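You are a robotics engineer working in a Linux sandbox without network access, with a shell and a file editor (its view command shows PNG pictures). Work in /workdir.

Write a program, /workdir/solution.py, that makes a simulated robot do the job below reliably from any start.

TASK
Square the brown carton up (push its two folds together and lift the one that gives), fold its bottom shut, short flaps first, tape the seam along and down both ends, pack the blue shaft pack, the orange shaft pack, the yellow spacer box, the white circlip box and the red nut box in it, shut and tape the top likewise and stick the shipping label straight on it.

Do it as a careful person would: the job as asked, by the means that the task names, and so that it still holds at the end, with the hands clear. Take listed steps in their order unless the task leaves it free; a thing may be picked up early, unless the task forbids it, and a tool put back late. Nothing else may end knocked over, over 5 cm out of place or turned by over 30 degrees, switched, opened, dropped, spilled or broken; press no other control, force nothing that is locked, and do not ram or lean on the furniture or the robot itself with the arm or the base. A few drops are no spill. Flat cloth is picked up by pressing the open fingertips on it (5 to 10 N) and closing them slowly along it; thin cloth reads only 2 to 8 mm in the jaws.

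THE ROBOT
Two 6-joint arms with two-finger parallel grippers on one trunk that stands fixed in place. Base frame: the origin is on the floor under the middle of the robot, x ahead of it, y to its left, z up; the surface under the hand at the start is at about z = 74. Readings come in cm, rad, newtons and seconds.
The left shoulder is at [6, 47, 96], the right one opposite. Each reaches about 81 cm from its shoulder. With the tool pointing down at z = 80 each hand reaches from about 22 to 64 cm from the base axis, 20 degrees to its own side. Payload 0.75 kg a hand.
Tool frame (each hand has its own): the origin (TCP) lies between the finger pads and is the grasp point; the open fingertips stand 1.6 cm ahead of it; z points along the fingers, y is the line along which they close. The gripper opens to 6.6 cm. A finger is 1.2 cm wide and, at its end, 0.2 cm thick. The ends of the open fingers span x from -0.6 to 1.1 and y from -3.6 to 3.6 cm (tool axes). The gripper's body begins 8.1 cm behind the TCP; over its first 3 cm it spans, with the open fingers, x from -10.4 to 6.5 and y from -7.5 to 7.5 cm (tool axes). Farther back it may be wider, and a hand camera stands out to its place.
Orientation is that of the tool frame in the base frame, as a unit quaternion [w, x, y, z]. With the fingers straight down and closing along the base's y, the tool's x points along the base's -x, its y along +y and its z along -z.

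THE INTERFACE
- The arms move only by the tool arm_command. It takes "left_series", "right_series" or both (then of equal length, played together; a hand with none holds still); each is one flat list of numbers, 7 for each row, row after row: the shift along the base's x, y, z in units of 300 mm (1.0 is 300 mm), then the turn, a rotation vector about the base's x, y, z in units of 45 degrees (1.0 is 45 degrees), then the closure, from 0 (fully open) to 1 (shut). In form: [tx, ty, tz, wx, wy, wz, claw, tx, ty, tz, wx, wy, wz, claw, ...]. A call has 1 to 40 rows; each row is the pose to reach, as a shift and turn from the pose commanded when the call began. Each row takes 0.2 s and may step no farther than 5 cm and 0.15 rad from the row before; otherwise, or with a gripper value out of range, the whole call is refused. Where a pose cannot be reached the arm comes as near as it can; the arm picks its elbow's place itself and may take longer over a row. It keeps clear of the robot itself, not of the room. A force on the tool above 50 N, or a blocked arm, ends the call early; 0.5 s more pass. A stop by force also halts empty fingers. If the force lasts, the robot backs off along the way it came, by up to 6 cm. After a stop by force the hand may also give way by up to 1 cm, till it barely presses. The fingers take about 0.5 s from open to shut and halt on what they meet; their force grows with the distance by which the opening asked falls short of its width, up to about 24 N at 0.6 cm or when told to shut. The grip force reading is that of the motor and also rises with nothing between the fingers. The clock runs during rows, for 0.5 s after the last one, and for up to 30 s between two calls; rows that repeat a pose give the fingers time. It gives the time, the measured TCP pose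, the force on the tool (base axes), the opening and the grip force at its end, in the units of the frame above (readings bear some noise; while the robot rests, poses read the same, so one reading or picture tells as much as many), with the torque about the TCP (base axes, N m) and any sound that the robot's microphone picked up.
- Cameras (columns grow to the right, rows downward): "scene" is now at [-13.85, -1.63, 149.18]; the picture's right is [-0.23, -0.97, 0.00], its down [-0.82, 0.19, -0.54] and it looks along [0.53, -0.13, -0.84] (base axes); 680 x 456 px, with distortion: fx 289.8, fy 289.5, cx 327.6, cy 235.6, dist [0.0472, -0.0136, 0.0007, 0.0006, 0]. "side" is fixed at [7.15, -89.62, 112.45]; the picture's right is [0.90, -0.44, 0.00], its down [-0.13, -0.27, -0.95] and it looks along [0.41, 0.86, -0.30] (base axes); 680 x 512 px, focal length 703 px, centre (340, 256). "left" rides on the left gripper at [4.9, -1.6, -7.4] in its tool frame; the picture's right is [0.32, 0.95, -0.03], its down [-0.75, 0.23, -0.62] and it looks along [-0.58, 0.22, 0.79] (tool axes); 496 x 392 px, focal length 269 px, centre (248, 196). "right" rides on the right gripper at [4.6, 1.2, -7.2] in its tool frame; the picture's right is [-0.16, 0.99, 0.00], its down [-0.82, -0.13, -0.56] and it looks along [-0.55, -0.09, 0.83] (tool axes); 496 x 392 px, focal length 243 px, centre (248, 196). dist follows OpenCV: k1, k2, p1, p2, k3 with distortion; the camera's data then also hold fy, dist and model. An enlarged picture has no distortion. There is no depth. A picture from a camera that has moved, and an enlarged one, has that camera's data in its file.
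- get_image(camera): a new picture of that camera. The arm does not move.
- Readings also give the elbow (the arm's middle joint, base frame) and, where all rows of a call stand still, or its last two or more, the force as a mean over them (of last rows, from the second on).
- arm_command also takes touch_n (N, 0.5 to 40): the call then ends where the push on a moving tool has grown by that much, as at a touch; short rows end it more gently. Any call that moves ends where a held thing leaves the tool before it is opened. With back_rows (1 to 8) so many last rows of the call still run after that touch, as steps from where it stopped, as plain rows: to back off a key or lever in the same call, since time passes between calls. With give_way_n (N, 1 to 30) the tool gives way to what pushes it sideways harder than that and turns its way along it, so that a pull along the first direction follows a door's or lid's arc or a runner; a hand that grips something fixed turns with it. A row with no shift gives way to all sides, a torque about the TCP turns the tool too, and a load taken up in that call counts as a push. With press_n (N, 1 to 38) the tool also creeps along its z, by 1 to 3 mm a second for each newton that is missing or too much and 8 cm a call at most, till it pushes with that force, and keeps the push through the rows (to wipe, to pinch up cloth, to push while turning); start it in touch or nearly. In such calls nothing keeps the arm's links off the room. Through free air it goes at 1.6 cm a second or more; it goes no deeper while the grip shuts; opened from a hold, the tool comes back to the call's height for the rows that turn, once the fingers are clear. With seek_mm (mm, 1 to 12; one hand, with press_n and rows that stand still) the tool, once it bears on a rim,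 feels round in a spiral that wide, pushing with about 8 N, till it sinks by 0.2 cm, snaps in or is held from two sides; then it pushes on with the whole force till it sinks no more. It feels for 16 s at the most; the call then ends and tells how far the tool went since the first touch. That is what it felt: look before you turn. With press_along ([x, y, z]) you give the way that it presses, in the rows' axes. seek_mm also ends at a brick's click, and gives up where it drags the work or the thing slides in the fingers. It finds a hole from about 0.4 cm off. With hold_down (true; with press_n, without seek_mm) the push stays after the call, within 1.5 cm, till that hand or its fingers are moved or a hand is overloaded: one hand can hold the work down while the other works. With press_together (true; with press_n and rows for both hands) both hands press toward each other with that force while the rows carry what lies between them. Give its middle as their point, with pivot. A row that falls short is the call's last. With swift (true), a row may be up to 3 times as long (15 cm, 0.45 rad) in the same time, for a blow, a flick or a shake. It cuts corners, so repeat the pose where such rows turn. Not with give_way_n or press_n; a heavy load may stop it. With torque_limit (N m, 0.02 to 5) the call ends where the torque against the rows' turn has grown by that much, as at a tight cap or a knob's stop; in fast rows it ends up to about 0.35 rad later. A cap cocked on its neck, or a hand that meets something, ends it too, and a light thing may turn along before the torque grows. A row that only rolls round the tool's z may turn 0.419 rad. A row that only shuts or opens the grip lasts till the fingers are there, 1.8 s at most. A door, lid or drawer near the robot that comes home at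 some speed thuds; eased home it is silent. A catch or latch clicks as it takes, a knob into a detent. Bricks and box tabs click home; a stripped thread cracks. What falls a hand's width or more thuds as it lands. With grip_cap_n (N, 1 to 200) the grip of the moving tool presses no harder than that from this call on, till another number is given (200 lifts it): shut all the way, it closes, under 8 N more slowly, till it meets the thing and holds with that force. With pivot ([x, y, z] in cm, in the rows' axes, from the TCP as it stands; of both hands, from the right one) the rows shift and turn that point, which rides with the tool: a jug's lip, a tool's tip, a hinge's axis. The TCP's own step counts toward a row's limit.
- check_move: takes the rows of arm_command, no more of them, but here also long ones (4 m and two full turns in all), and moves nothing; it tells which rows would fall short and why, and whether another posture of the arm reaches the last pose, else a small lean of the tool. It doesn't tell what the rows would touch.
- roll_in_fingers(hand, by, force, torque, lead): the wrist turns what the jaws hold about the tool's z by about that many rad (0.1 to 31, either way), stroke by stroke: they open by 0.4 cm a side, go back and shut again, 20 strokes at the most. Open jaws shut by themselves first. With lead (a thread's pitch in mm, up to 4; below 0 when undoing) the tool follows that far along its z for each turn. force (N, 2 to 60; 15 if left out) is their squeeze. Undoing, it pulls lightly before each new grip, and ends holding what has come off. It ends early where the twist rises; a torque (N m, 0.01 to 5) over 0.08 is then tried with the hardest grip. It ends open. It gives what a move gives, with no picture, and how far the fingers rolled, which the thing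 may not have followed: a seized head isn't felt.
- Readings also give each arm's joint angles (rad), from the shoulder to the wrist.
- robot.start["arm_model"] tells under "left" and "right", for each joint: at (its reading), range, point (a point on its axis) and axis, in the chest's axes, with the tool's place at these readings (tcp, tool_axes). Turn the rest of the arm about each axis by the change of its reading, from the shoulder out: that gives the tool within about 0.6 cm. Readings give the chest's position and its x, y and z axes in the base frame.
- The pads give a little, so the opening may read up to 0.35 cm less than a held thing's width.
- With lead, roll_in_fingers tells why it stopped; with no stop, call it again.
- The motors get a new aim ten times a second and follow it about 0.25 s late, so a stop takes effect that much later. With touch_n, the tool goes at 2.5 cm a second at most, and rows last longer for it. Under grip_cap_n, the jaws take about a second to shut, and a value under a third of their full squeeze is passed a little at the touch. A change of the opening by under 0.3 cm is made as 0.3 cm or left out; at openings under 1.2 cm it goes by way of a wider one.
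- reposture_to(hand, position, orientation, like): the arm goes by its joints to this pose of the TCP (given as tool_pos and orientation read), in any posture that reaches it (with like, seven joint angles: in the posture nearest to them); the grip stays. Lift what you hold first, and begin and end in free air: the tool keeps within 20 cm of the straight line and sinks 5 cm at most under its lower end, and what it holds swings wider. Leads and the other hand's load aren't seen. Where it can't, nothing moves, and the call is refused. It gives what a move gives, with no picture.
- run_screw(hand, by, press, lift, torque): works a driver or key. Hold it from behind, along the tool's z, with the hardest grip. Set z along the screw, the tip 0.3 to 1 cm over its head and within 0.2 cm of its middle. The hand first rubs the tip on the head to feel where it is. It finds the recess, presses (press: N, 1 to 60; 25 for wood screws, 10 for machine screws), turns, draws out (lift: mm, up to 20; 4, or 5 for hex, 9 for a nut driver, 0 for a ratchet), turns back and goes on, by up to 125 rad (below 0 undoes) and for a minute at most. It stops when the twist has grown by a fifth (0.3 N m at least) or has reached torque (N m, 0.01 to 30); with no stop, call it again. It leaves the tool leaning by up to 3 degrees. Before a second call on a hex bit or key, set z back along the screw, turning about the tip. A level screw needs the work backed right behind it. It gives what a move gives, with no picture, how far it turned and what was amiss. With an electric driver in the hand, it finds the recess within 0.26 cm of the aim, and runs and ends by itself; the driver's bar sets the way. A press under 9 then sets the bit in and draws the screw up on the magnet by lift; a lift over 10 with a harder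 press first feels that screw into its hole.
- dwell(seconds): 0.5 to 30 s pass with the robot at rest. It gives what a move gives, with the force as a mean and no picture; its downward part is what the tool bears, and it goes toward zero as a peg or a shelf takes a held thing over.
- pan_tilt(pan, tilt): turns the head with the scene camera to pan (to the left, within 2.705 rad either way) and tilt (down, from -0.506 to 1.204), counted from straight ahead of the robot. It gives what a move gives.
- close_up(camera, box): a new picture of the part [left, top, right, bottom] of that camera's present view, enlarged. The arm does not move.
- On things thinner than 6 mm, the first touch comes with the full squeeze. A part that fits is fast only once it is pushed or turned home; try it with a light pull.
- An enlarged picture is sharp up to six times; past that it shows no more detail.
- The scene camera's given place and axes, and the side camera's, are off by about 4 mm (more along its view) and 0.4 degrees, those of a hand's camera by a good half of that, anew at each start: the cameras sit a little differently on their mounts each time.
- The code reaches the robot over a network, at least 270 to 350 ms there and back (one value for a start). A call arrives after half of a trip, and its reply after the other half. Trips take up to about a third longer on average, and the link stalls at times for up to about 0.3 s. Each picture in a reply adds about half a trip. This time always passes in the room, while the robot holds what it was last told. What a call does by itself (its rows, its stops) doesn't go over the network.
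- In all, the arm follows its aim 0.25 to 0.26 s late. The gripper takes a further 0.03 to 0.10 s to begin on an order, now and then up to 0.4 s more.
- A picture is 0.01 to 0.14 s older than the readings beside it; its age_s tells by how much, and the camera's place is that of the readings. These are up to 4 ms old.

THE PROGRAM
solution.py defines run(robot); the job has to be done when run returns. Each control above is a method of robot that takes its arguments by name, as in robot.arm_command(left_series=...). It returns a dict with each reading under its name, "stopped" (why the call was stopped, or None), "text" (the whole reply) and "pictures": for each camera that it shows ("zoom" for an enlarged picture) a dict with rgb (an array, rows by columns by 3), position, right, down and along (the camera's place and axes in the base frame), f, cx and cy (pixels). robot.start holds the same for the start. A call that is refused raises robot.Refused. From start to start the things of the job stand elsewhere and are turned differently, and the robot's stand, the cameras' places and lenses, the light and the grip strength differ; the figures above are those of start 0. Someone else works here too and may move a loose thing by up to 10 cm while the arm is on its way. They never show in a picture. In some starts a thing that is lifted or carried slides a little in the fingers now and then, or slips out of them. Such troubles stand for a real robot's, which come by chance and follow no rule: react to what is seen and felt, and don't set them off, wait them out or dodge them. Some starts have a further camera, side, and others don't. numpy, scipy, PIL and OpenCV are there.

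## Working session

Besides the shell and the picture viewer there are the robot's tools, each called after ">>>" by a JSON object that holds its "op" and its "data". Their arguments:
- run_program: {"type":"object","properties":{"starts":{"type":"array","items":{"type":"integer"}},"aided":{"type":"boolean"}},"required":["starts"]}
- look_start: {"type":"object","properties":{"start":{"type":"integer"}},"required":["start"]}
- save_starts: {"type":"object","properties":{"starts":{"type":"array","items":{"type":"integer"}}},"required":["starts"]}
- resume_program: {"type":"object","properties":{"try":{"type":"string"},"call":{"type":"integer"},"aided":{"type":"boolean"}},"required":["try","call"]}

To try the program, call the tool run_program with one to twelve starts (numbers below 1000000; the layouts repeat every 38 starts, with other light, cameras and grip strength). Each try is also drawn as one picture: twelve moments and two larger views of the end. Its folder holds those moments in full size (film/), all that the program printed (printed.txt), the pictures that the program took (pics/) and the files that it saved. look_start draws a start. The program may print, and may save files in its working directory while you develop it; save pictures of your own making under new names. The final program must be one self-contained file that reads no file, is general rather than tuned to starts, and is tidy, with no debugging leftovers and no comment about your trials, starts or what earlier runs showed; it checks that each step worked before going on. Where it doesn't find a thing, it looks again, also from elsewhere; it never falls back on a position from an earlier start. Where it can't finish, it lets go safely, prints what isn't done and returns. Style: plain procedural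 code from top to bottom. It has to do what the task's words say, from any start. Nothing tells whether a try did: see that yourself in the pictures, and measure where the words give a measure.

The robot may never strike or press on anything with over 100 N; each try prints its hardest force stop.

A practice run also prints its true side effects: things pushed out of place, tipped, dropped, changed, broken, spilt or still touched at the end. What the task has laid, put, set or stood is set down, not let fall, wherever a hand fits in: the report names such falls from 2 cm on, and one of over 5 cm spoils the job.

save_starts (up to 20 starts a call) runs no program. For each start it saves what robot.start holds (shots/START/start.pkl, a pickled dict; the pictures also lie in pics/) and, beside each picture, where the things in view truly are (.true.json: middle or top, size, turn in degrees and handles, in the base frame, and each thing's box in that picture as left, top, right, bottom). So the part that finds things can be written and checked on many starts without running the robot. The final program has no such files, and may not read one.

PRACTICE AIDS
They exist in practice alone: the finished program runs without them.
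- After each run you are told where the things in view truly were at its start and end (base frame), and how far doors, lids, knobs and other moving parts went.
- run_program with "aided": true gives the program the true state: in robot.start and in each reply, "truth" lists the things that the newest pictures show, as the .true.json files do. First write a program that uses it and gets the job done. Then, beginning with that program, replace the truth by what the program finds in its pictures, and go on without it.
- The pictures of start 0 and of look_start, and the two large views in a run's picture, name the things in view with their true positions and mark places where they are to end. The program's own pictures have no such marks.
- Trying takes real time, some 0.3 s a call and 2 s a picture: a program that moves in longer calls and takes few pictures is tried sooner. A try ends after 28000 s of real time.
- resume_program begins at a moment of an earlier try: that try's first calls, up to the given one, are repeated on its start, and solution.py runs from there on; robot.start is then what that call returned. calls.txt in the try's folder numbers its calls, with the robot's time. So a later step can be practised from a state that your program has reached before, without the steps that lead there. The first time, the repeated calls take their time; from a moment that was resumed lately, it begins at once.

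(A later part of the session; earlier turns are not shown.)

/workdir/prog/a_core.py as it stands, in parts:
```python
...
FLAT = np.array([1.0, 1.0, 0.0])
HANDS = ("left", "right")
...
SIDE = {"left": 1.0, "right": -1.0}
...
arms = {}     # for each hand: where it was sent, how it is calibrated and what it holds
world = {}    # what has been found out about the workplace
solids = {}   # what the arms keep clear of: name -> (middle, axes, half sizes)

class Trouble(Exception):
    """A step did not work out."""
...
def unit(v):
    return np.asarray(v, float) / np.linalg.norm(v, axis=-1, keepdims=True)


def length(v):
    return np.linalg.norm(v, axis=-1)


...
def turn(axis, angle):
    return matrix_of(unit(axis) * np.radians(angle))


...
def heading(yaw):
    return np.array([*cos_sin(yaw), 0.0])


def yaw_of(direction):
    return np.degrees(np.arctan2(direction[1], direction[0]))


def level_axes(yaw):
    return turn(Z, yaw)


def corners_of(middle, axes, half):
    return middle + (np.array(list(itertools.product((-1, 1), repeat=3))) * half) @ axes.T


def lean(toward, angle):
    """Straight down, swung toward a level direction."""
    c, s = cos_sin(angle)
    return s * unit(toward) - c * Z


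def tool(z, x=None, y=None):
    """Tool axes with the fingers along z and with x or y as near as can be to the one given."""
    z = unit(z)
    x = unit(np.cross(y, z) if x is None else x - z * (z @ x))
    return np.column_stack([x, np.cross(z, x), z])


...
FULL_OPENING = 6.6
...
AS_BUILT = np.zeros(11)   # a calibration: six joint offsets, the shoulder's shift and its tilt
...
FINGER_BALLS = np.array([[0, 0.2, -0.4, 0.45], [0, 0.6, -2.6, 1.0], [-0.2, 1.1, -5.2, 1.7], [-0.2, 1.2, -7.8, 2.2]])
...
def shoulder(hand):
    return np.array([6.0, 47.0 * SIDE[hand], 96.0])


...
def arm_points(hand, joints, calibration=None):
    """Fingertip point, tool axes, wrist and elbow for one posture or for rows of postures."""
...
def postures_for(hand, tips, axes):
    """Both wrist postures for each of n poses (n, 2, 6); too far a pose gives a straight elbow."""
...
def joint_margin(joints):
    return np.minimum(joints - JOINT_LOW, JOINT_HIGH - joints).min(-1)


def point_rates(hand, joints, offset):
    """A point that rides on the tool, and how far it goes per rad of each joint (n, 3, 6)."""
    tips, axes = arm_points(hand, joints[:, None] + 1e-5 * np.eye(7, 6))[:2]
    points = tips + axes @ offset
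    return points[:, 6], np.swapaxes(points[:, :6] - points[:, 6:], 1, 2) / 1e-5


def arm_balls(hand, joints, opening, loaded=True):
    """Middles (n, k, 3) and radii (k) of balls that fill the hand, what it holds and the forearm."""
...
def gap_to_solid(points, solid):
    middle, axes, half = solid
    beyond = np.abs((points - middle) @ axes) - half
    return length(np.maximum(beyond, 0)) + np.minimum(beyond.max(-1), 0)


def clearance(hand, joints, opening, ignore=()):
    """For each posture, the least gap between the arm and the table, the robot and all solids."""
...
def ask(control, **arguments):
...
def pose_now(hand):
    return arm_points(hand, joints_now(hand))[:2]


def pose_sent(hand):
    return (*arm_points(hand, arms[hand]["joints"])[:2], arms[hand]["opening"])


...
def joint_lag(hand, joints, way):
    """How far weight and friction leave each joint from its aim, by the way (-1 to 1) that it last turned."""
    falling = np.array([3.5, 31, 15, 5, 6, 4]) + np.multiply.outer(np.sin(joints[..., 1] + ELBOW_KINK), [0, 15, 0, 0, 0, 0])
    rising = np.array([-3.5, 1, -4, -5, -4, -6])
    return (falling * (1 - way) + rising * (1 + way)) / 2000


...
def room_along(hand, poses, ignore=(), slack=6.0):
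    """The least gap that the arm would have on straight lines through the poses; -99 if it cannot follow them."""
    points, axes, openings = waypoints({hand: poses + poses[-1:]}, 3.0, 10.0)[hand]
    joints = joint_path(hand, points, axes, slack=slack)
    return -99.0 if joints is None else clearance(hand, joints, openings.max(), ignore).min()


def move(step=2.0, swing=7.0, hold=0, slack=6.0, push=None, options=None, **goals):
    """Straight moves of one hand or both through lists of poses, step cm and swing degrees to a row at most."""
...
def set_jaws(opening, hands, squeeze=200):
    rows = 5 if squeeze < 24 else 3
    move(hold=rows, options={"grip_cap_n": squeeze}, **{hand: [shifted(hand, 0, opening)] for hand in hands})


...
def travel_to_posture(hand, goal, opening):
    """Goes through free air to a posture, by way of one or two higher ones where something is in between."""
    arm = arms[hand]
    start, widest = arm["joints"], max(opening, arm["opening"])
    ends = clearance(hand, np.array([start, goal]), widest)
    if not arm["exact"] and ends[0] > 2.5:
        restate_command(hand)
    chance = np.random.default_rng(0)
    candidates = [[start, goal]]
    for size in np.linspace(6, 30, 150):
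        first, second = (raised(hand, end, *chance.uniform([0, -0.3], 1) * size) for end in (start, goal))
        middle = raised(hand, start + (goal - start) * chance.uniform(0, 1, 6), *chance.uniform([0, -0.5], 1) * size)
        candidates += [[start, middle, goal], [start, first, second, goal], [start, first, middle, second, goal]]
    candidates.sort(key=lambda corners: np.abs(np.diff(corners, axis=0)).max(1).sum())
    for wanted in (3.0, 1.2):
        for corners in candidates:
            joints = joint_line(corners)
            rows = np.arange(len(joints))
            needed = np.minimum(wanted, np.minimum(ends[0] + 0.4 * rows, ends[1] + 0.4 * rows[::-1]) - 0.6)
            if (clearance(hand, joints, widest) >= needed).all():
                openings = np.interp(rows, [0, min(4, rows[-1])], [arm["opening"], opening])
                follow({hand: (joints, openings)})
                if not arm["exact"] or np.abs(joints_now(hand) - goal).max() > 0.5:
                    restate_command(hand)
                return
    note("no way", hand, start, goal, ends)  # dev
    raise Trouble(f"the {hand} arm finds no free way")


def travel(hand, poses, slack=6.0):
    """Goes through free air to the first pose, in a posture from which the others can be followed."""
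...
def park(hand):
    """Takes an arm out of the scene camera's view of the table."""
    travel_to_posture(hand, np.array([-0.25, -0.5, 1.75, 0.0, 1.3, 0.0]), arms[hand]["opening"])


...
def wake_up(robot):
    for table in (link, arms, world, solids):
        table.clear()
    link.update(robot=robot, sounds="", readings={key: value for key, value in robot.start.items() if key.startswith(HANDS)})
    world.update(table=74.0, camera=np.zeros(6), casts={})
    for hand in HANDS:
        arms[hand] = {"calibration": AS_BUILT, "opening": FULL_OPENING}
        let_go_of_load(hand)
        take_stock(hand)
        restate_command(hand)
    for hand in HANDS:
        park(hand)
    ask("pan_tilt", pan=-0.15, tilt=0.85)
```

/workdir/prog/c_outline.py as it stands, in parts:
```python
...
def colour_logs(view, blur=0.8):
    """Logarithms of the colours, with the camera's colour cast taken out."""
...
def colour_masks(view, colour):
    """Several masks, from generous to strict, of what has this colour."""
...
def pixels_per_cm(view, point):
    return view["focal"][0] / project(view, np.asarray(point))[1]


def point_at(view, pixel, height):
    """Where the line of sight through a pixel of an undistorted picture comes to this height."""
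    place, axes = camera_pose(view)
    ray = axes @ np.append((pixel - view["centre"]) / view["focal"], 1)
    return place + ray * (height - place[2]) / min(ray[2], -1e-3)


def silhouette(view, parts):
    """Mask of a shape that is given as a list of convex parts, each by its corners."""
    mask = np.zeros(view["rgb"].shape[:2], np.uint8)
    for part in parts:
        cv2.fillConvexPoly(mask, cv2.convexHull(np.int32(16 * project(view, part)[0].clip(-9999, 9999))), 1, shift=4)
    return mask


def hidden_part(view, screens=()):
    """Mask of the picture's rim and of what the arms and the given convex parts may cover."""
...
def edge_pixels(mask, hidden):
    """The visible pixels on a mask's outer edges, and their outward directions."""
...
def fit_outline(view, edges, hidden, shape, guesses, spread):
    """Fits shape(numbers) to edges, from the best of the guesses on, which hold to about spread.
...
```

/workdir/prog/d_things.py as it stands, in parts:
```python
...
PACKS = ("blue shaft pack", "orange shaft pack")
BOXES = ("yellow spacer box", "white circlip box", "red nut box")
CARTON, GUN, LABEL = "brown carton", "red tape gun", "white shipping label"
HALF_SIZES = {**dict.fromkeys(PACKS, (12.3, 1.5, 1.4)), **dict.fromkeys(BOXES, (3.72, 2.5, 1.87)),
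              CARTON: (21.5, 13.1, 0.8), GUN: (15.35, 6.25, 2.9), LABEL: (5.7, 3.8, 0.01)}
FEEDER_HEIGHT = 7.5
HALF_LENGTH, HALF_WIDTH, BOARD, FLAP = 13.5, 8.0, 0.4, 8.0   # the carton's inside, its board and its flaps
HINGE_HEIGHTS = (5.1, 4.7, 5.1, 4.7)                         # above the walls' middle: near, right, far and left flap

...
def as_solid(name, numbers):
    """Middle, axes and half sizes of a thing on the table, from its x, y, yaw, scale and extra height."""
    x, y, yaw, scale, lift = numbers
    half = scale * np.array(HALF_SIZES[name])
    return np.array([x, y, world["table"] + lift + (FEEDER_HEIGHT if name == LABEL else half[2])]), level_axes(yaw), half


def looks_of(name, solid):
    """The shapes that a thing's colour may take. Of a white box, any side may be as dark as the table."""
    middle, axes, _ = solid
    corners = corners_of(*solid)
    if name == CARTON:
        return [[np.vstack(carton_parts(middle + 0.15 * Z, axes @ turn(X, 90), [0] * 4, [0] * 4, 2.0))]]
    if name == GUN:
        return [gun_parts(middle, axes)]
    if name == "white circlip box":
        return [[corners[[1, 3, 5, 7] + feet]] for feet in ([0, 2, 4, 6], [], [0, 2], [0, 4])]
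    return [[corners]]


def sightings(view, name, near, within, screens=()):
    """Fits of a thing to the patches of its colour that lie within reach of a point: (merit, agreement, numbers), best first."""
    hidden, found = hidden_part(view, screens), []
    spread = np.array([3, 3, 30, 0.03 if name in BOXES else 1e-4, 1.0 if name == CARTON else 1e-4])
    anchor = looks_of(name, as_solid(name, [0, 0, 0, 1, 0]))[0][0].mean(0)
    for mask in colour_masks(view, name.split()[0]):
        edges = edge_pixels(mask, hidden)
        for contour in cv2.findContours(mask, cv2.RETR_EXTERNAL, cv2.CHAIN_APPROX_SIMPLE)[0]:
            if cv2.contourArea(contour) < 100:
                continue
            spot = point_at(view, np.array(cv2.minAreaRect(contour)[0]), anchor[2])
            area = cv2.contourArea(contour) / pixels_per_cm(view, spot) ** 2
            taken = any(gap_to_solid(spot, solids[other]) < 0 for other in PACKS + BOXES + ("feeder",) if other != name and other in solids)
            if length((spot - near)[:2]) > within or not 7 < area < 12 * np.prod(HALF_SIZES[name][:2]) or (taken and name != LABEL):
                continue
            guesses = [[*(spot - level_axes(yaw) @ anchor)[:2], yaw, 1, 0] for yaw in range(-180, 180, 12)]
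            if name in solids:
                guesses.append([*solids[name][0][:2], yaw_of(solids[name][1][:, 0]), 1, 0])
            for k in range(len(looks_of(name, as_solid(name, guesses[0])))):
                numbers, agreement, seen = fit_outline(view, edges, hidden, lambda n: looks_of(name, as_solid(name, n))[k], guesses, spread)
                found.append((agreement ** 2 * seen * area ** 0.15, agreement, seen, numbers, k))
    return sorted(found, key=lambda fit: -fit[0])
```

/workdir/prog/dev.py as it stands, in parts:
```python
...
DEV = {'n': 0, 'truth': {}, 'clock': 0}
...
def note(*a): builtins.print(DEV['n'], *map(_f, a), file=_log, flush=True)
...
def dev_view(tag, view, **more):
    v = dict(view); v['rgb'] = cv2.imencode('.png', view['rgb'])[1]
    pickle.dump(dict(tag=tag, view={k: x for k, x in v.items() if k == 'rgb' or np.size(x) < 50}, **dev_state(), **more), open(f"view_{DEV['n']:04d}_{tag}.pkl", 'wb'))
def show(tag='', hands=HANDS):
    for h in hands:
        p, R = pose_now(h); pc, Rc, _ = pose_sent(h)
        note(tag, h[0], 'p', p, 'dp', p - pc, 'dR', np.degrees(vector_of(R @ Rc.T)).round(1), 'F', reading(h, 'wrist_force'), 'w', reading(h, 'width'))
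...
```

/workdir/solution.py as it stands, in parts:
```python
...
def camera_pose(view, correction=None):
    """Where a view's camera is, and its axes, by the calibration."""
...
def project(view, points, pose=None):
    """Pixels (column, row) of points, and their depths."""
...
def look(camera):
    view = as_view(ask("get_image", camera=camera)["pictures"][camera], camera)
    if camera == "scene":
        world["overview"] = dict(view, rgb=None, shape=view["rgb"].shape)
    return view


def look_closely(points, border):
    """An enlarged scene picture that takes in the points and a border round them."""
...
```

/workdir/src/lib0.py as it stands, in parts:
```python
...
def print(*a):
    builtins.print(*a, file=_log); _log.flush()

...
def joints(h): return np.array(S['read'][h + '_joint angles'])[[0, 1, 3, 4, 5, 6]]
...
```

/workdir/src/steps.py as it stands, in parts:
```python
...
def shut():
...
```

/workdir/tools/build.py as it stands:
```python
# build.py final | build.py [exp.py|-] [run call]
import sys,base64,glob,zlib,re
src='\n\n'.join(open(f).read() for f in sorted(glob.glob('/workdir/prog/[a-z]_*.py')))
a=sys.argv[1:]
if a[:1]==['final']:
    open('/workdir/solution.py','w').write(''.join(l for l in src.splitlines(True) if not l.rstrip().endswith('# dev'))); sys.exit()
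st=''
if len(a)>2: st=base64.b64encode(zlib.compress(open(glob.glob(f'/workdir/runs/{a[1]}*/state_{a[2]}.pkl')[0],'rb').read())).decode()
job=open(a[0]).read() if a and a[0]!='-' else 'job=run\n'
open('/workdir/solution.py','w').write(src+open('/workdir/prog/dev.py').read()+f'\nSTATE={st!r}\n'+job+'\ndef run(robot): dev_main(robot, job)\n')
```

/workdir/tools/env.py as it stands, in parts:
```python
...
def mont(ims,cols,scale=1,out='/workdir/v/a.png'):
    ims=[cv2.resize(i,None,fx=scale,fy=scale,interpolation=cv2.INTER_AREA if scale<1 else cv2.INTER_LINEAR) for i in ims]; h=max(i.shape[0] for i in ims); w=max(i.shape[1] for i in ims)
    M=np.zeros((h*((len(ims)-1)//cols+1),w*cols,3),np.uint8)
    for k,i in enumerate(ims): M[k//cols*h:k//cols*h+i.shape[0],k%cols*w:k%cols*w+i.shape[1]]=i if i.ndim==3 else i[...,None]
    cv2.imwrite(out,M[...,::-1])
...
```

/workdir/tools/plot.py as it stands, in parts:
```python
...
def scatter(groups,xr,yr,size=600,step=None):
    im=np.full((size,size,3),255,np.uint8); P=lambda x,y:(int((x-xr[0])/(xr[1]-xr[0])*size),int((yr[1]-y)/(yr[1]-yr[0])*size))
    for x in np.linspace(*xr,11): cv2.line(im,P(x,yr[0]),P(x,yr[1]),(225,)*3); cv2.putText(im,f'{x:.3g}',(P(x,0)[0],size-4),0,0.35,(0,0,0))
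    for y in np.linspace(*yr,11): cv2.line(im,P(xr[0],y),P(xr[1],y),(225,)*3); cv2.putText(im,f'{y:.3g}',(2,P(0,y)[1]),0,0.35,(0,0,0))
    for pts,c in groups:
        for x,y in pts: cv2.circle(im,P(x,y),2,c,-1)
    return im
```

```bash
cd /workdir && cat > tools/lag.py <<'E'
exec(open('/workdir/tools/env.py').read())
arms.update(left={'calibration':AS_BUILT},right={'calibration':AS_BUILT}); R=[]
for f in sorted(glob.glob(f'runs/{sys.argv[1]}*/joints.txt')):
  for h in HANDS:
    L=[json.loads(l) for l in open(f)]; L=[l for l in L if l[1]==h and not l[5] and l[6] and not l[7] and not any(l[2][18:21]) and arm_points(h,np.array(l[2][6:12]))[0][2]>82]
    row=np.array([l[2] for l in L]); q=np.array([l[3] for l in L]); e=(q-row[:,6:12])*1000; w=row[:,12:18]
    dp=arm_points(h,q)[0]-arm_points(h,row[:,6:12])[0]
    print(f[5:16],h[0],len(L),'up',np.array([np.median(e[w[:,j]>0.9,j]) for j in range(6)]).round(1),'down',np.array([np.median(e[w[:,j]<-0.9,j]) for j in range(6)]).round(1),'dp mean',dp.mean(0),'sd',dp.std(0))
    R.append(np.c_[row[:,6:12],(q-row[:,:6])*1000,w])
R=np.vstack(R); sys.path.insert(0,'tools'); from plot import scatter
tip,ax,wr,el=arm_points('left',R[:,:6]); sh=shoulder('left'); d=unit((wr-sh)*FLAT); cm=wr+8*ax[:,:,2]
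t3=((cm-el)*d).sum(1)*0.6+((wr-el)*d).sum(1)*0.4; t2=t3*0.8+((el-sh)*d).sum(1)*1.3
xs=[R[:,0],t2,t3,R[:,3],np.hypot(ax[:,0,2],ax[:,1,2]),R[:,5]]
mont([scatter([(np.c_[xs[j],R[:,6+j]][R[:,12+j]>0.9],(255,0,0)),(np.c_[xs[j],R[:,6+j]][R[:,12+j]<-0.9],(0,0,255))],(xs[j].min(),xs[j].max()),(-20,60) if j in(1,2) else (-20,20),400) for j in range(6)],3)
E
python3 tools/lag.py 061
```

```text
061_start15 l 31 up [-0.7 -0.1  3.1 -7.4 -2.6 -0.1] down [-0.6  1.   2.1 -1.9 -1.7 -0.4] dp mean [-0.01  0.07 -0.2 ] sd [0.1  0.12 0.17]
061_start15 r 31 up [ 0.3  0.7 -1.8 -2.9 -2.6  1.9] down [ 0.5  1.   2.9 -3.9  0.  -0.3] dp mean [ 0.  -0.  -0.1] sd [0.12 0.08 0.22]
061_start20 l 30 up [ 0.1 -0.1 -1.1 -1.5 -0.6  0.6] down [-1.2  1.7  0.  -4.6  1.4  0. ] dp mean [ 0.02  0.04 -0.16] sd [0.09 0.1  0.17]
061_start20 r 30 up [-0.7  0.9  1.  -2.9 -2.6 -0.7] down [-0.8  0.2  2.1 -3.8 -1.2 -0.6] dp mean [ 0.01 -0.04 -0.14] sd [0.09 0.09 0.21]
061_start21 l 30 up [-0.1  3.3 -0.5 -2.6 -1.1  1.4] down [ 0.8 -1.3  3.  -3.  -0.  -1.8] dp mean [-0.02  0.03 -0.17] sd [0.09 0.13 0.25]
061_start21 r 28 up [-1.8 -2.  -1.7 -2.8 -2.2 -1. ] down [-1.   2.3  3.2 -2.2 -1.9 -1.3] dp mean [ 0.03 -0.07 -0.1 ] sd [0.08 0.1  0.16]
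061_start27 l 29 up [-0.2  2.7  1.  -3.5 -1.2  0.7] down [ 0.2 -0.9 -1.6 -3.   1.  -1.5] dp mean [-0.01  0.04 -0.11] sd [0.12 0.11 0.23]
061_start27 r 26 up [ 1.   0.8  1.  -2.3 -1.2  3.3] down [ 0.2  1.6 -2.  -3.7 -0.3  1. ] dp mean [ 0.01 -0.02 -0.09] sd [0.11 0.08 0.14]
061_start3/ l 30 up [ 0.7  3.2 -0.8 -3.  -1.2  1.7] down [ 0.2 -0.9 -3.9 -3.   0.9 -0.2] dp mean [-0.   -0.   -0.14] sd [0.17 0.12 0.26]
061_start3/ r 30 up [ 0.1  0.6  0.7 -1.1 -1.7  4.6] down [-0.8  3.1 -2.2 -1.3  1.6  1.4] dp mean [ 0.05 -0.01 -0.11] sd [0.11 0.14 0.22]
061_start4/ l 27 up [-0.9  2.3  0.9 -3.3 -3.5  2.1] down [-0.2 -2.6  0.2 -2.9  1.8 -0.7] dp mean [-0.04  0.04 -0.15] sd [0.15 0.11 0.25]
061_start4/ r 26 up [-1.3  0.4 -2.1 -1.9  2.5  2.8] down [-0.5 -1.7 -2.2 -2.1  2.8  1.2] dp mean [ 0.03 -0.01  0.03] sd [0.12 0.13 0.15]
```

View /workdir/v/a.png

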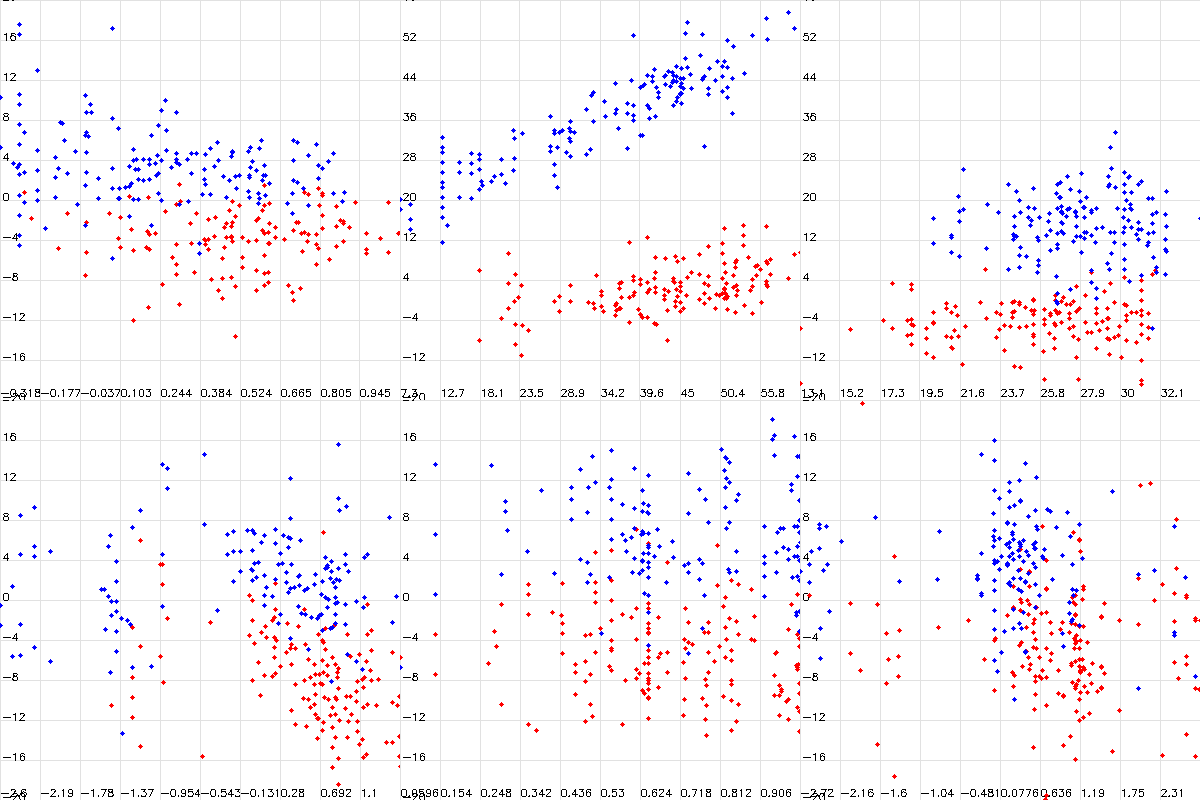

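```bash
cd /workdir && sed '/^tip,ax/,$d' tools/lag.py | sed 's/^    print(f\[5.*$//' > /tmp/l.py && cat >> /tmp/l.py <<'E'
for off in (0,10,15,20):
    arm=-point_rates('left',R[:,:6],-off*Z)[1][:,2]; print(off)
    for sg in (-1,1):
        out=[]
        for j in range(6):
            m=R[:,12+j]*sg>0.9; A=np.c_[np.ones(m.sum()),arm[m,j]*(0<j<5)]; c=np.linalg.lstsq(A,R[m,6+j],rcond=None)[0]; out.append([*c,(A@c-R[m,6+j]).std()])
        print(sg,*np.array(out).T)
E
python3 /tmp/l.py 061
```

```text
0
-1 [ 3.48  9.96 11.84  5.69  6.32  3.34] [0.   0.65 0.11 0.42 0.2  0.  ] [3.69 7.1  6.3  5.35 4.56 5.62]
1 [-3.86 -4.74 -5.84 -4.31 -4.59 -4.34] [0.   0.16 0.05 0.37 0.16 0.  ] [2.92 4.16 4.53 8.25 4.17 8.76]
10
-1 [ 3.48  3.8  10.77  5.71  6.34  3.34] [0.   0.85 0.15 0.78 0.38 0.  ] [3.69 4.99 6.33 5.36 4.57 5.62]
1 [-3.86 -8.21 -6.92 -4.33 -4.58 -4.34] [0.   0.24 0.1  0.67 0.29 0.  ] [2.92 4.02 4.53 8.25 4.17 8.76]
15
-1 [ 3.48  4.16 11.62  5.74  6.36  3.34] [0.   0.86 0.12 1.36 0.66 0.  ] [3.69 4.34 6.37 5.37 4.57 5.62]
1 [-3.86 -9.31 -7.72 -4.37 -4.57 -4.34] [0.   0.27 0.13 1.16 0.51 0.  ] [2.92 4.01 4.53 8.26 4.17 8.76]
20
-1 [ 3.48  6.65 19.42  5.78  6.54  3.34] [ 0.    0.81 -0.16  5.18  2.54  0.  ] [3.69 4.33 6.37 5.47 4.61 5.62]
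1 [-3.86 -8.84 -7.27 -4.82 -4.48 -4.34] [0.   0.26 0.11 3.89 1.97 0.  ] [2.92 4.09 4.55 8.33 4.21 8.76]
```

```bash
cd /workdir && python3 - <<'E'
s=open('prog/a_core.py').read()
a=s.index('    falling = np.array([3.5, 31'); b=s.index('    return (falling')
s=s[:a]+'''    levers = -point_rates(hand, np.atleast_2d(joints), -15 * Z)[1][:, 2].reshape(joints.shape)
    falling = [3.5, 4.2, 11.6, 5.7, 6.4, 3.3] + levers * [0, 0.86, 0.12, 1.3, 0.6, 0]
    rising = [-3.9, -9.3, -7.7, -4.4, -4.6, -4.3] + levers * [0, 0.27, 0.13, 1.2, 0.5, 0]
'''+s[b:]
s=s.replace('''    ask("pan_tilt", pan=-0.15, tilt=0.85)\n''','')
s=s.replace('''def level_axes(yaw):
    return turn(Z, yaw)


''','')
open('prog/a_core.py','w').write(s)
s=open('prog/d_things.py').read()
s=s.replace('level_axes(yaw)','turn(Z, yaw)').replace('middle + 0.15 * Z, axes','middle, axes').replace('CARTON: (21.5, 13.1, 0.8)','CARTON: (21.5, 13.1, 0.77)')
a=s.index('def sightings')
s=s[:a]+'''def sightings(view, name, hidden):
    """Fits of a thing to each patch of its colour in the work area: (agreement, share seen, area, numbers)."""
    spread = np.array([3, 3, 30, 0.03 if name in BOXES else 1e-4, 1e-4 if world["table felt"] else 1.0])
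    anchor = looks_of(name, as_solid(name, [0, 0, 0, 1, 0]))[0][0].mean(0)
    others = [solids[other] for other in PACKS + BOXES + ("feeder",) if other in solids and name not in (other, LABEL)]
    for mask in colour_masks(view, name.split()[0]):
        edges = edge_pixels(mask, hidden)
        for contour in cv2.findContours(mask, cv2.RETR_EXTERNAL, cv2.CHAIN_APPROX_SIMPLE)[0]:
            if cv2.contourArea(contour) < 100:
                continue
            spot = point_at(view, np.array(cv2.minAreaRect(contour)[0]), anchor[2])
            area = cv2.contourArea(contour) / pixels_per_cm(view, spot) ** 2
            if (not 5 < area < 12 * np.prod(HALF_SIZES[name][:2]) or gap_to_solid(spot, WORK_AREA) > 0
                    or any(gap_to_solid(spot, other) < 0.5 for other in others)):
                continue
            guesses = [[*(spot - turn(Z, yaw) @ anchor)[:2], yaw, 1, 0] for yaw in range(-180, 180, 12)]
            if name in solids:
                guesses.append([*solids[name][0][:2], yaw_of(solids[name][1][:, 0]), 1, 0])
            for k in range(len(looks_of(name, as_solid(name, guesses[0])))):
                numbers, agreement, seen = fit_outline(view, edges, hidden, lambda n: looks_of(name, as_solid(name, n))[k], guesses, spread)
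                yield agreement, seen, area, numbers


def spotted(name, view, least_seen):
    """Looks for a thing in one view and, if enough of its outline shows, notes where it is."""
    screens = [corners_of(*solids[CARTON])] if CARTON in solids and solids[CARTON][2][2] > 2 else []
    fits = [fit for fit in sightings(view, name, hidden_part(view, screens)) if fit[0] > 0.7 and fit[1] > least_seen]
    dev_view("spot_" + name.split()[0] + name.split()[-1], view)  # dev
    if not fits:
        note("not spotted", name, view["camera"])  # dev
        return False
    numbers = max(fits, key=lambda fit: fit[0] ** 2 * fit[1] * fit[2] ** 0.15)[3]
    if name != GUN and heading(numbers[2]) @ (X if name == LABEL else -Y) < 0:
        numbers[2] += 180
    solids[name] = middle, axes, _ = as_solid(name, numbers)
    dev_spotted(name, view, max(fits, key=lambda fit: fit[0] ** 2 * fit[1] * fit[2] ** 0.15))  # dev
    if name == LABEL:
        solids["feeder"] = (middle + axes @ [2.6, 0, -FEEDER_HEIGHT / 2], axes, np.array([6, 6, FEEDER_HEIGHT / 2]))
    return True


def peek(hand, target):
    """Brings a hand's camera above a point and gives its view, or None where the arm cannot get there."""
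    away = unit((target - shoulder(hand)) * FLAT)
    for back, height, angle in itertools.product((4, 10, 16), (20, 27), (-15, 0, 15)):
        pose = (target - back * away + height * Z, tool(lean(away, angle), x=-away), FULL_OPENING)
        if room_along(hand, [pose]) > 3:
            travel(hand, [pose])
            return look(hand)
    return None


def find(name):
    """Finds a thing on the table, where it was last seen or elsewhere, and gives its middle, axes and half sizes."""
    def spotted_closely():
        return name in solids and spotted(name, look_closely(corners_of(*solids[name]), 5), 0.6)

    if spotted_closely():
        return solids[name]
    free_hands = [hand for hand in HANDS if not arms[hand]["holds"]]
    spots = [solids[name][0]] if name in solids else []
    for pan in (-0.15, 0.1):
        for spot in spots:
            hand = min(free_hands, key=lambda hand: length(spot - shoulder(hand)))
            view = peek(hand, spot)
            if view and spotted(name, view, 0.5):
                return solids[name]
        for hand in free_hands:
            park(hand)
        ask("pan_tilt", pan=pan, tilt=0.85)
        look("scene")
        if spotted(name, look_closely(corners_of(*WORK_AREA) * FLAT + world["table"] * Z, 0), 0.5) and spotted_closely():
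            return solids[name]
        spots = [np.array([x, y, world["table"]]) for y in (35, 8, -18, -45) for x in (32, 60)]
    raise Trouble(f"the {name} is not to be found")
'''
s=s.replace('FEEDER_HEIGHT = 7.5\n','FEEDER_HEIGHT = 7.5\nWORK_AREA = (np.array([49.0, -14.0, 78.0]), np.eye(3), np.array([30.0, 72.0, 9.0]))\n')
open('prog/d_things.py','w').write(s)
E
sed -i 's/world.update(table=74.0, camera=np.zeros(6), casts={})/world.update({"table": 74.0, "table felt": False, "camera": np.zeros(6), "casts": {}})/' prog/a_core.py
cat > prog/e_calibrate.py <<'E'
# ------------------------------------------------------------------ calibration

FINGER_END = np.array([[0.09 + 0.47 * i, 3.37 + 0.09 * j, 0] for i in (-1, 1) for j in (-1, 1)])
FINGER_SHAPE = np.vstack([FINGER_END, [[x, y, -3] for x in (-1.1, 1.1) for y in (3.3, 4.3)]])
ARM_SPREAD = np.r_[np.radians([0.8, 0.35, 0.35, 2.5, 2, 2]), 0.55, 0.3, 0.12, np.radians([0.25, 0.25])]
CAMERA_SPREAD = np.r_[0.35, 0.35, 0.45, np.radians([0.35, 0.35, 0.35])]


def showing_postures(hand, overview, count):
    """Postures that show the fingertips to the scene camera against something light, and that tell most about the arm."""
    chance, n = np.random.default_rng(count), 4000
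    tips = chance.uniform([24, -22, 9], [60, 60, 28], (n, 3)) * [1, SIDE[hand], 1] + world["table"] * Z
    sight = unit(tips - overview["place"])
    z = unit(chance.normal(size=(n, 3)) - 0.7 * Z)
    y = unit(np.cross(z, 0.5 * chance.normal(size=(n, 3)) - sight))
    options = postures_for(hand, tips, np.stack([np.cross(y, z), y, z], -1))
    joints = options[np.arange(n), np.abs(options[..., 3]).argmin(1)]
    light = cv2.erode(cv2.blur(overview["rgb"].max(2), (3, 3)), np.ones((15, 15), np.uint8))
    pixels = project(overview, tips + 3.3 * np.array([y, -y]))[0].astype(np.float32)
    backdrop = cv2.remap(light, pixels, None, cv2.INTER_NEAREST).min(0)
    middles, radii = arm_balls(hand, joints, FULL_OPENING)
    body = (middles - tips[:, None])[:, 2 * len(FINGER_BALLS):]
    aside = length(body - np.minimum(body @ sight[..., None], 0) * sight[:, None]) - radii[2 * len(FINGER_BALLS):]
    usable = ((joint_margin(joints) > 0.2) & (np.abs((z * sight).sum(1)) < 0.6) & (np.abs((y * sight).sum(1)) < 0.55)
              & (z[:, 2] < 0.1) & (backdrop > 0.8 * np.percentile(backdrop, 70)) & (aside.min(1) > 4.5))
    usable[usable] = clearance(hand, joints[usable], FULL_OPENING) > 5
    joints, across = joints[usable], np.eye(3) - sight[usable, :, None] * sight[usable, None]

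    def as_seen(calibration):
        points, axes = arm_points(hand, joints, calibration)[:2]
        return (across @ (points[..., None] + axes[..., 1:2] * [3.3, -3.3])).reshape(len(joints), 6)

    rates = np.stack([as_seen(change) - as_seen(AS_BUILT) for change in np.diag(ARM_SPREAD)], -1) / 0.07
    lessons, known, chosen = np.swapaxes(rates, 1, 2) @ rates, np.eye(len(ARM_SPREAD)), []
    for _ in range(count):
        gains = np.linalg.slogdet(known + lessons)[1]
        gains[chosen] = 0
        chosen.append(gains.argmax())
        known += lessons[chosen[-1]]
    return list(joints[chosen])


def fingertip_sights(hand):
    """Pictures the fingers open and shut. Gives planes through the camera that touch the open fingertips: (joints, finger, normal)."""
    views = {arms[hand]["opening"] > 3: look_closely(pose_sent(hand)[0], 7)}
    set_jaws(0 if True in views else FULL_OPENING, [hand])
    views[arms[hand]["opening"] > 3] = look_closely(pose_sent(hand)[0], 7)
    view = views[True]
    change = colour_logs(view).max(2) - colour_logs(views[False]).max(2)
    dark = change - np.median(change) < -0.22
    tip, axes = arm_points(hand, view["joints"][hand])[:2]
    scale, centre = pixels_per_cm(view, tip), project(view, tip)[0]
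    reach = int(6 * scale)
    window = dict(view, rgb=np.zeros((2 * reach + 1,) * 2), centre=view["centre"] - centre + reach)
    fingers = silhouette(window, [tip + FINGER_SHAPE * [1, finger, 1] @ axes.T for finger in (-1, 1)]).astype(np.float32)
    ring = cv2.dilate(fingers, np.ones((int(1.4 * scale),) * 2, np.uint8)) - fingers
    grid = np.moveaxis(np.indices(dark.shape)[::-1], 0, -1)
    match = cv2.filter2D(dark.astype(np.float32), -1, fingers / fingers.sum() - ring / ring.sum()) * (length(grid - centre) < 4 * scale)
    dev_view("tips" + hand, view, dark=np.packbits(dark), match=match.max())  # dev
    if match.max() < 0.6:
        return []
    sights = []
    for finger in (-1, 1):
        end, root = project(view, tip + np.array([[0, 3.3 * finger, 0], [0, 3.45 * finger, -1]]) @ axes.T)[0]
        around = length(grid - (end + grid.reshape(-1, 2)[match.argmax()] - centre)) < 1.2 * scale
        patches = cv2.connectedComponents(np.uint8(dark & around))[1]
        pixels = grid[patches == 1 + np.bincount(patches.ravel(), minlength=2)[1:].argmax()]
        for angle in (-45, 45) if len(pixels) else ():
            normal = turn(Z, angle)[:2, :2] @ unit(end - root)
            farthest = ((pixels - view["centre"]) @ normal).max() + 0.5
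            sights.append((view["joints"][hand], finger, unit(np.append(normal * view["focal"], -farthest))))
    return sights


def fit_calibration(overview, sights):
    """Sets the calibration of the arms and the scene camera from the sights; gives for each hand how many of them it explains."""
    spread = np.r_[ARM_SPREAD, ARM_SPREAD, CAMERA_SPREAD]
    columns = {hand: [np.array(column) for column in zip(*sights[hand])] for hand in HANDS if sights[hand]}

    def misses(steps):
        arms["left"]["calibration"], arms["right"]["calibration"], world["camera"] = np.split(steps * spread, [11, 22])
        place, camera_axes = camera_pose(overview)
        found = {}
        for hand, (joints, fingers, normals) in columns.items():
            tips, axes = arm_points(hand, joints)[:2]
            corners = tips[:, None] + (FINGER_END * (X + Z + fingers[:, None, None] * Y)) @ np.swapaxes(axes, 1, 2)
            found[hand] = ((corners - place) @ camera_axes * normals[:, None]).sum(-1).max(1)
        return found

    def misfit(steps, tolerance):
        off = np.concatenate([[], *misses(steps).values()]) / tolerance
        return np.r_[2 * np.sign(off) * np.sqrt(np.log1p(off ** 2)), steps]

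    steps = np.zeros(len(spread))
    for tolerance in (0.5, 0.12):
        steps = least_squares(misfit, steps, args=(tolerance,)).x
    left_over = misses(steps)
    note("calibration", {h: (len(e), np.median(np.abs(e)) * 10, int((np.abs(e) > 0.15).sum())) for h, e in left_over.items()}, steps.round(1))  # dev
    return {hand: (np.abs(left_over.get(hand, [])) < 0.15).sum() for hand in HANDS}


def calibrate():
    """Finds where the fingertips truly are for given joint readings, as the scene camera sees them."""
    overview = look("scene")
    sights, explained = {hand: [] for hand in HANDS}, dict.fromkeys(HANDS, 0)
    for count in (12, 6, 7):
        for hand in (hand for hand in HANDS if explained[hand] < 38):
            postures = showing_postures(hand, overview, count)
            while postures:
                postures.sort(key=lambda joints: -np.abs(joints - arms[hand]["joints"]).max())
                travel_to_posture(hand, postures.pop(), arms[hand]["opening"])
                sights[hand] += fingertip_sights(hand)
            park(hand)
        explained = fit_calibration(overview, sights)
        if min(explained.values()) >= 38:
            return
    raise Trouble("the scene camera does not make out the fingertips")


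def feel_table():
    """Finds the table's height by a light touch on the flat carton, beside its left fold."""
    middle, axes, half = find(CARTON)
    spot, fingers = middle - 19.5 * axes[:, 0] + 0.7 * Z, tool(lean(axes[:, 0], 40), x=-Z)
    travel("left", [(spot + 6 * Z, fingers, 0), (spot - 2 * Z, fingers, 0)])
    move(left=[(spot + 1.5 * Z, fingers, 0)])
    for depth in (0.6, 1.1, 1.6, 2.1):
        move(step=0.5, hold=1, left=[(spot - depth * Z, fingers, 0)])
        height = pose_now("left")[0][2]
        show("touch", ["left"])  # dev
        if height > spot[2] - depth + 0.55:
            world.update({"table": height - 1.45, "table felt": True})
            note("table", world["table"], "by size", middle[2] - half[2])  # dev
            move(left=[(spot + 8 * Z, fingers, 0)])
            park("left")
            return
    raise Trouble("the carton is not felt where it is seen")


def survey():
    """Finds all things roughly, calibrates clear of them, and then finds them exactly."""
    solids["back of the table"] = (np.array([102.0, 0.0, 90.0]), np.eye(3), np.array([25.0, 100.0, 25.0]))
    things = (CARTON, LABEL, GUN, *PACKS, *sorted(BOXES, key=lambda name: "white" in name))
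    for name in things:
        find(name)
    calibrate()
    feel_table()
    for name in things:
        find(name)
E
cat >> prog/dev.py <<'E'
def dev_spotted(name, view, fit):
    t = DEV['truth'].get(name.replace('white ship', 'ship')); m, ax, half = solids[name]; e = ''
    if t and t['n'] == DEV['n']:
        c = np.array(t['centre']) + (8 * heading(t['yaw']) + 0.3 * Z if name == CARTON else 0); d = m - c
        e = ('err', d - DEV.get('gauge', 0), round((yaw_of(ax[:, 0]) - t['yaw'] + 45) % 90 - 45, 1))
        if name == CARTON and world['table felt'] and 'gauge' not in DEV: DEV['gauge'] = d
    if world['table felt']: note('spotted', name, view['camera'], fit[0], fit[1], m, round(yaw_of(ax[:, 0]), 1), *e)
E
cat > exp/f2.py <<'E'
def job(robot):
    wake_up(robot); survey()
E
python3 - <<'E'
s=open('/workdir/prog/a_core.py').read()
s=s.replace('''    start, widest = arm["joints"], max(opening, arm["opening"])
''','''    start, widest = arm["joints"], max(opening, arm["opening"])
    if np.allclose(start, goal, atol=1e-3) and opening == arm["opening"]:
        return
''')
open('/workdir/prog/a_core.py','w').write(s)
s=open('/workdir/prog/d_things.py').read()
s=s.replace('''        ask("pan_tilt", pan=pan, tilt=0.85)
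        look("scene")
        if spotted(name, look_closely(corners_of(*WORK_AREA) * FLAT + world["table"] * Z, 0), 0.5) and spotted_closely():''','''        if spotted(name, look_around(pan), 0.5) and spotted_closely():''')
s=s.replace('''def peek(hand''','''def look_around(pan=-0.15):
    """Turns the head to the work and gives a view of all of it."""
    ask("pan_tilt", pan=pan, tilt=0.85)
    look("scene")
    return look_closely(corners_of(*WORK_AREA) * FLAT + world["table"] * Z, 0)


def peek(hand''')
open('/workdir/prog/d_things.py','w').write(s)
s=open('/workdir/prog/e_calibrate.py').read()
s=s.replace('''    for name in things:
        find(name)
    calibrate()''','''    view = look_around()
    for name in things:
        if not spotted(name, view, 0.6):
            find(name)
    calibrate()''')
open('/workdir/prog/e_calibrate.py','w').write(s)
E
python3 tools/build.py exp/f2.py && python3 -m pyflakes solution.py 2>/dev/null | head; python3 -c "import ast;ast.parse(open('solution.py').read())"
```

```text
(no output)
```

>>> {"op": "run_program", "data": {"starts": [20,21,27], "aided": true}}

```text
start 20: the program ran to its end; ended at 348 s after 164 calls; force stops 0; side effects: none; picture: runs/062_start20/film.png
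truly, at the start (base frame, cm): brown carton middle [44.3, -0.7, 74.1], turned -92.0 degrees; blue shaft pack middle [64.3, -24.6, 75.1], turned -84.0 degrees; brown carton inside top [39.8, -0.5, 82.2], turned -92.0 degrees; orange shaft pack middle [63.7, 7.4, 75.1], turned -90.0 degrees; yellow spacer box middle [42.9, 37.6, 75.4], turned 138.0 degrees; white circlip box middle [30.3, 18.5, 75.4], turned 103.0 degrees; red nut box middle [43.8, 28.4, 75.4], turned 12.0 degrees; shipping label middle [54.1, 31.2, 81.2], turned -89.0 degrees; brown carton left bottom flap middle [35.8, 5.2, 74.7], turned to 0.0 degrees (shut 90.0, open 0.0); label feeder middle [56.7, 31.2, 77.4], turned -89.0 degrees; brown carton left wall middle [44.5, 4.8, 74.7], turned to 2.0 degrees (shut 90.0, open 0.0); brown carton front bottom flap middle [35.2, -0.3, 74.1], turned to 0.0 degrees (shut 90.0, open 0.0); brown carton back bottom flap middle [34.6, -16.3, 75.0], turned to 0.0 degrees (shut 90.0, open 0.0); brown carton left top flap middle [53.2, 4.5, 74.7], turned to 0.0 degrees (shut 90.0, open 0.0); brown carton back wall middle [43.7, -16.6, 75.0], turned to 178.0 degrees (shut 90.0, open 0.0); brown carton front top flap middle [53.4, -1.0, 74.1], turned to 0.0 degrees (shut 90.0, open 0.0)
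truly, at the end (base frame, cm): brown carton middle [44.5, -0.8, 74.1], turned -92.0 degrees; blue shaft pack middle [64.3, -24.6, 75.1], turned -84.0 degrees; brown carton inside top [40.0, -0.6, 82.2], turned -92.0 degrees; orange shaft pack middle [63.7, 7.4, 75.1], turned -90.0 degrees; yellow spacer box middle [42.9, 37.6, 75.4], turned 138.0 degrees; white circlip box middle [30.3, 18.5, 75.4], turned 103.0 degrees; red nut box middle [43.8, 28.4, 75.4], turned 12.0 degrees; shipping label middle [54.1, 31.2, 81.2], turned -89.0 degrees
truly, parts that move: brown carton left bottom flap turns from 90 (shut) to 0 (open) degrees: 0 at the start, 0 to 0 on the way, 0 at the end; brown carton left wall turns from 90 (shut) to 0 (open) degrees: 2 at the start, 2 to 2 on the way, 2 at the end; brown carton front bottom flap turns from 90 (shut) to 0 (open) degrees: 0 at the start, 0 to 0 on the way, 0 at the end; brown carton back bottom flap turns from 90 (shut) to 0 (open) degrees: 0 at the start, 0 to 0 on the way, 0 at the end; brown carton left top flap turns from 90 (shut) to 0 (open) degrees: 0 at the start, 0 to 0 on the way, 0 at the end; brown carton back wall turns from 90 (shut) to 0 (open) degrees: 178 at the start, 178 to 178 on the way, 178 at the end; brown carton front top flap turns from 90 (shut) to 0 (open) degrees: 0 at the start, 0 to 0 on the way, 0 at the end; brown carton back top flap turns from 90 (shut) to 0 (open) degrees: 0 at the start, 0 to 0 on the way, 0 at the end

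start 21: the program ran to its end; ended at 407 s after 193 calls; force stops 0; side effects: none; picture: runs/062_start21/film.png
truly, at the start (base frame, cm): brown carton middle [48.3, -5.8, 73.6], turned -93.0 degrees; blue shaft pack middle [67.6, 14.1, 74.7], turned -85.0 degrees; brown carton inside top [43.9, -5.6, 81.8], turned -93.0 degrees; orange shaft pack middle [69.9, -18.0, 74.7], turned -90.0 degrees; yellow spacer box middle [33.0, 18.1, 75.1], turned -167.0 degrees; white circlip box middle [37.0, 27.0, 75.1], turned -19.0 degrees; red nut box middle [37.2, 37.3, 75.1], turned 32.0 degrees; shipping label middle [50.6, 33.3, 80.8], turned -114.0 degrees; brown carton front bottom flap middle [39.2, -5.3, 73.6], turned to 0.0 degrees (shut 90.0, open 0.0); brown carton back bottom flap middle [38.5, -21.3, 74.6], turned to 0.0 degrees (shut 90.0, open 0.0); brown carton left bottom flap middle [39.9, 0.1, 74.3], turned to 0.0 degrees (shut 90.0, open 0.0); label feeder middle [53.0, 32.2, 77.0], turned -114.0 degrees; brown carton back wall middle [47.6, -21.7, 74.6], turned to 178.0 degrees (shut 90.0, open 0.0); brown carton left wall middle [48.6, -0.3, 74.3], turned to 2.0 degrees (shut 90.0, open 0.0); brown carton front top flap middle [57.5, -6.2, 73.6], turned to 0.0 degrees (shut 90.0, open 0.0); brown carton back top flap middle [56.7, -22.2, 74.6], turned to 0.0 degrees (shut 90.0, open 0.0)
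truly, at the end (base frame, cm): brown carton middle [48.4, -6.0, 73.6], turned -93.0 degrees; blue shaft pack middle [67.6, 14.1, 74.7], turned -85.0 degrees; brown carton inside top [44.0, -5.8, 81.8], turned -93.0 degrees; orange shaft pack middle [69.9, -18.0, 74.7], turned -90.0 degrees; yellow spacer box middle [33.0, 18.1, 75.1], turned -167.0 degrees; white circlip box middle [37.0, 27.0, 75.1], turned -19.0 degrees; red nut box middle [37.2, 37.3, 75.1], turned 32.0 degrees; shipping label middle [50.6, 33.3, 80.8], turned -114.0 degrees
truly, parts that move: brown carton front bottom flap turns from 90 (shut) to 0 (open) degrees: 0 at the start, 0 to 0 on the way, 0 at the end; brown carton back bottom flap turns from 90 (shut) to 0 (open) degrees: 0 at the start, 0 to 0 on the way, 0 at the end; brown carton left bottom flap turns from 90 (shut) to 0 (open) degrees: 0 at the start, 0 to 0 on the way, 0 at the end; brown carton back wall turns from 90 (shut) to 0 (open) degrees: 178 at the start, 178 to 178 on the way, 178 at the end; brown carton left wall turns from 90 (shut) to 0 (open) degrees: 2 at the start, 2 to 2 on the way, 2 at the end; brown carton front top flap turns from 90 (shut) to 0 (open) degrees: 0 at the start, 0 to 0 on the way, 0 at the end; brown carton back top flap turns from 90 (shut) to 0 (open) degrees: 0 at the start, 0 to 0 on the way, 0 at the end; brown carton left top flap turns from 90 (shut) to 0 (open) degrees: 0 at the start, 0 to 0 on the way, 0 at the end

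start 27: the program ran to its end; ended at 323 s after 169 calls; force stops 0; side effects: none; picture: runs/062_start27/film.png
truly, at the start (base frame, cm): brown carton middle [37.6, -14.5, 73.9], turned -91.0 degrees; blue shaft pack middle [59.6, -3.9, 75.0], turned -72.0 degrees; brown carton inside top [33.1, -14.4, 82.1], turned -91.0 degrees; orange shaft pack middle [58.2, -29.7, 75.0], turned -89.0 degrees; yellow spacer box middle [46.3, 10.0, 75.3], turned 172.0 degrees; white circlip box middle [46.1, 19.9, 75.3], turned -110.0 degrees; red nut box middle [31.6, 7.1, 75.5], turned -167.0 degrees; shipping label middle [63.0, 15.8, 81.1], turned -91.0 degrees; brown carton left wall middle [37.7, -9.0, 74.6], turned to 2.0 degrees (shut 90.0, open 0.0); brown carton back wall middle [37.2, -30.5, 74.9], turned to 178.0 degrees (shut 90.0, open 0.0); brown carton front bottom flap middle [28.4, -14.3, 73.9], turned to 0.0 degrees (shut 90.0, open 0.0); brown carton left bottom flap middle [28.9, -8.8, 74.6], turned to 0.0 degrees (shut 90.0, open 0.0); brown carton front top flap middle [46.7, -14.7, 73.9], turned to 0.0 degrees (shut 90.0, open 0.0); brown carton back bottom flap middle [28.1, -30.3, 74.9], turned to 0.0 degrees (shut 90.0, open 0.0); brown carton left top flap middle [46.4, -9.2, 74.6], turned to 0.0 degrees (shut 90.0, open 0.0); brown carton back top flap middle [46.3, -30.7, 74.9], turned to 0.0 degrees (shut 90.0, open 0.0)
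truly, at the end (base frame, cm): brown carton middle [37.6, -14.6, 73.9], turned -91.0 degrees; blue shaft pack middle [59.6, -3.9, 75.0], turned -72.0 degrees; brown carton inside top [33.2, -14.5, 82.1], turned -91.0 degrees; orange shaft pack middle [58.2, -29.7, 75.0], turned -89.0 degrees; yellow spacer box middle [46.3, 10.0, 75.3], turned 172.0 degrees; white circlip box middle [46.1, 19.9, 75.3], turned -110.0 degrees; red nut box middle [31.6, 7.1, 75.5], turned -167.0 degrees; shipping label middle [63.0, 15.8, 81.1], turned -91.0 degrees; red tape gun middle [45.0, -59.3, 76.5], turned 68.0 degrees
truly, parts that move: brown carton left wall turns from 90 (shut) to 0 (open) degrees: 2 at the start, 2 to 2 on the way, 2 at the end; brown carton back wall turns from 90 (shut) to 0 (open) degrees: 178 at the start, 178 to 178 on the way, 178 at the end; brown carton front bottom flap turns from 90 (shut) to 0 (open) degrees: 0 at the start, 0 to 0 on the way, 0 at the end; brown carton left bottom flap turns from 90 (shut) to 0 (open) degrees: 0 at the start, 0 to 0 on the way, 0 at the end; brown carton front top flap turns from 90 (shut) to 0 (open) degrees: 0 at the start, 0 to 0 on the way, 0 at the end; brown carton back bottom flap turns from 90 (shut) to 0 (open) degrees: 0 at the start, 0 to 0 on the way, 0 at the end; brown carton left top flap turns from 90 (shut) to 0 (open) degrees: 0 at the start, 0 to 0 on the way, 0 at the end; brown carton back top flap turns from 90 (shut) to 0 (open) degrees: 0 at the start, 0 to 0 on the way, 0 at the end
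```

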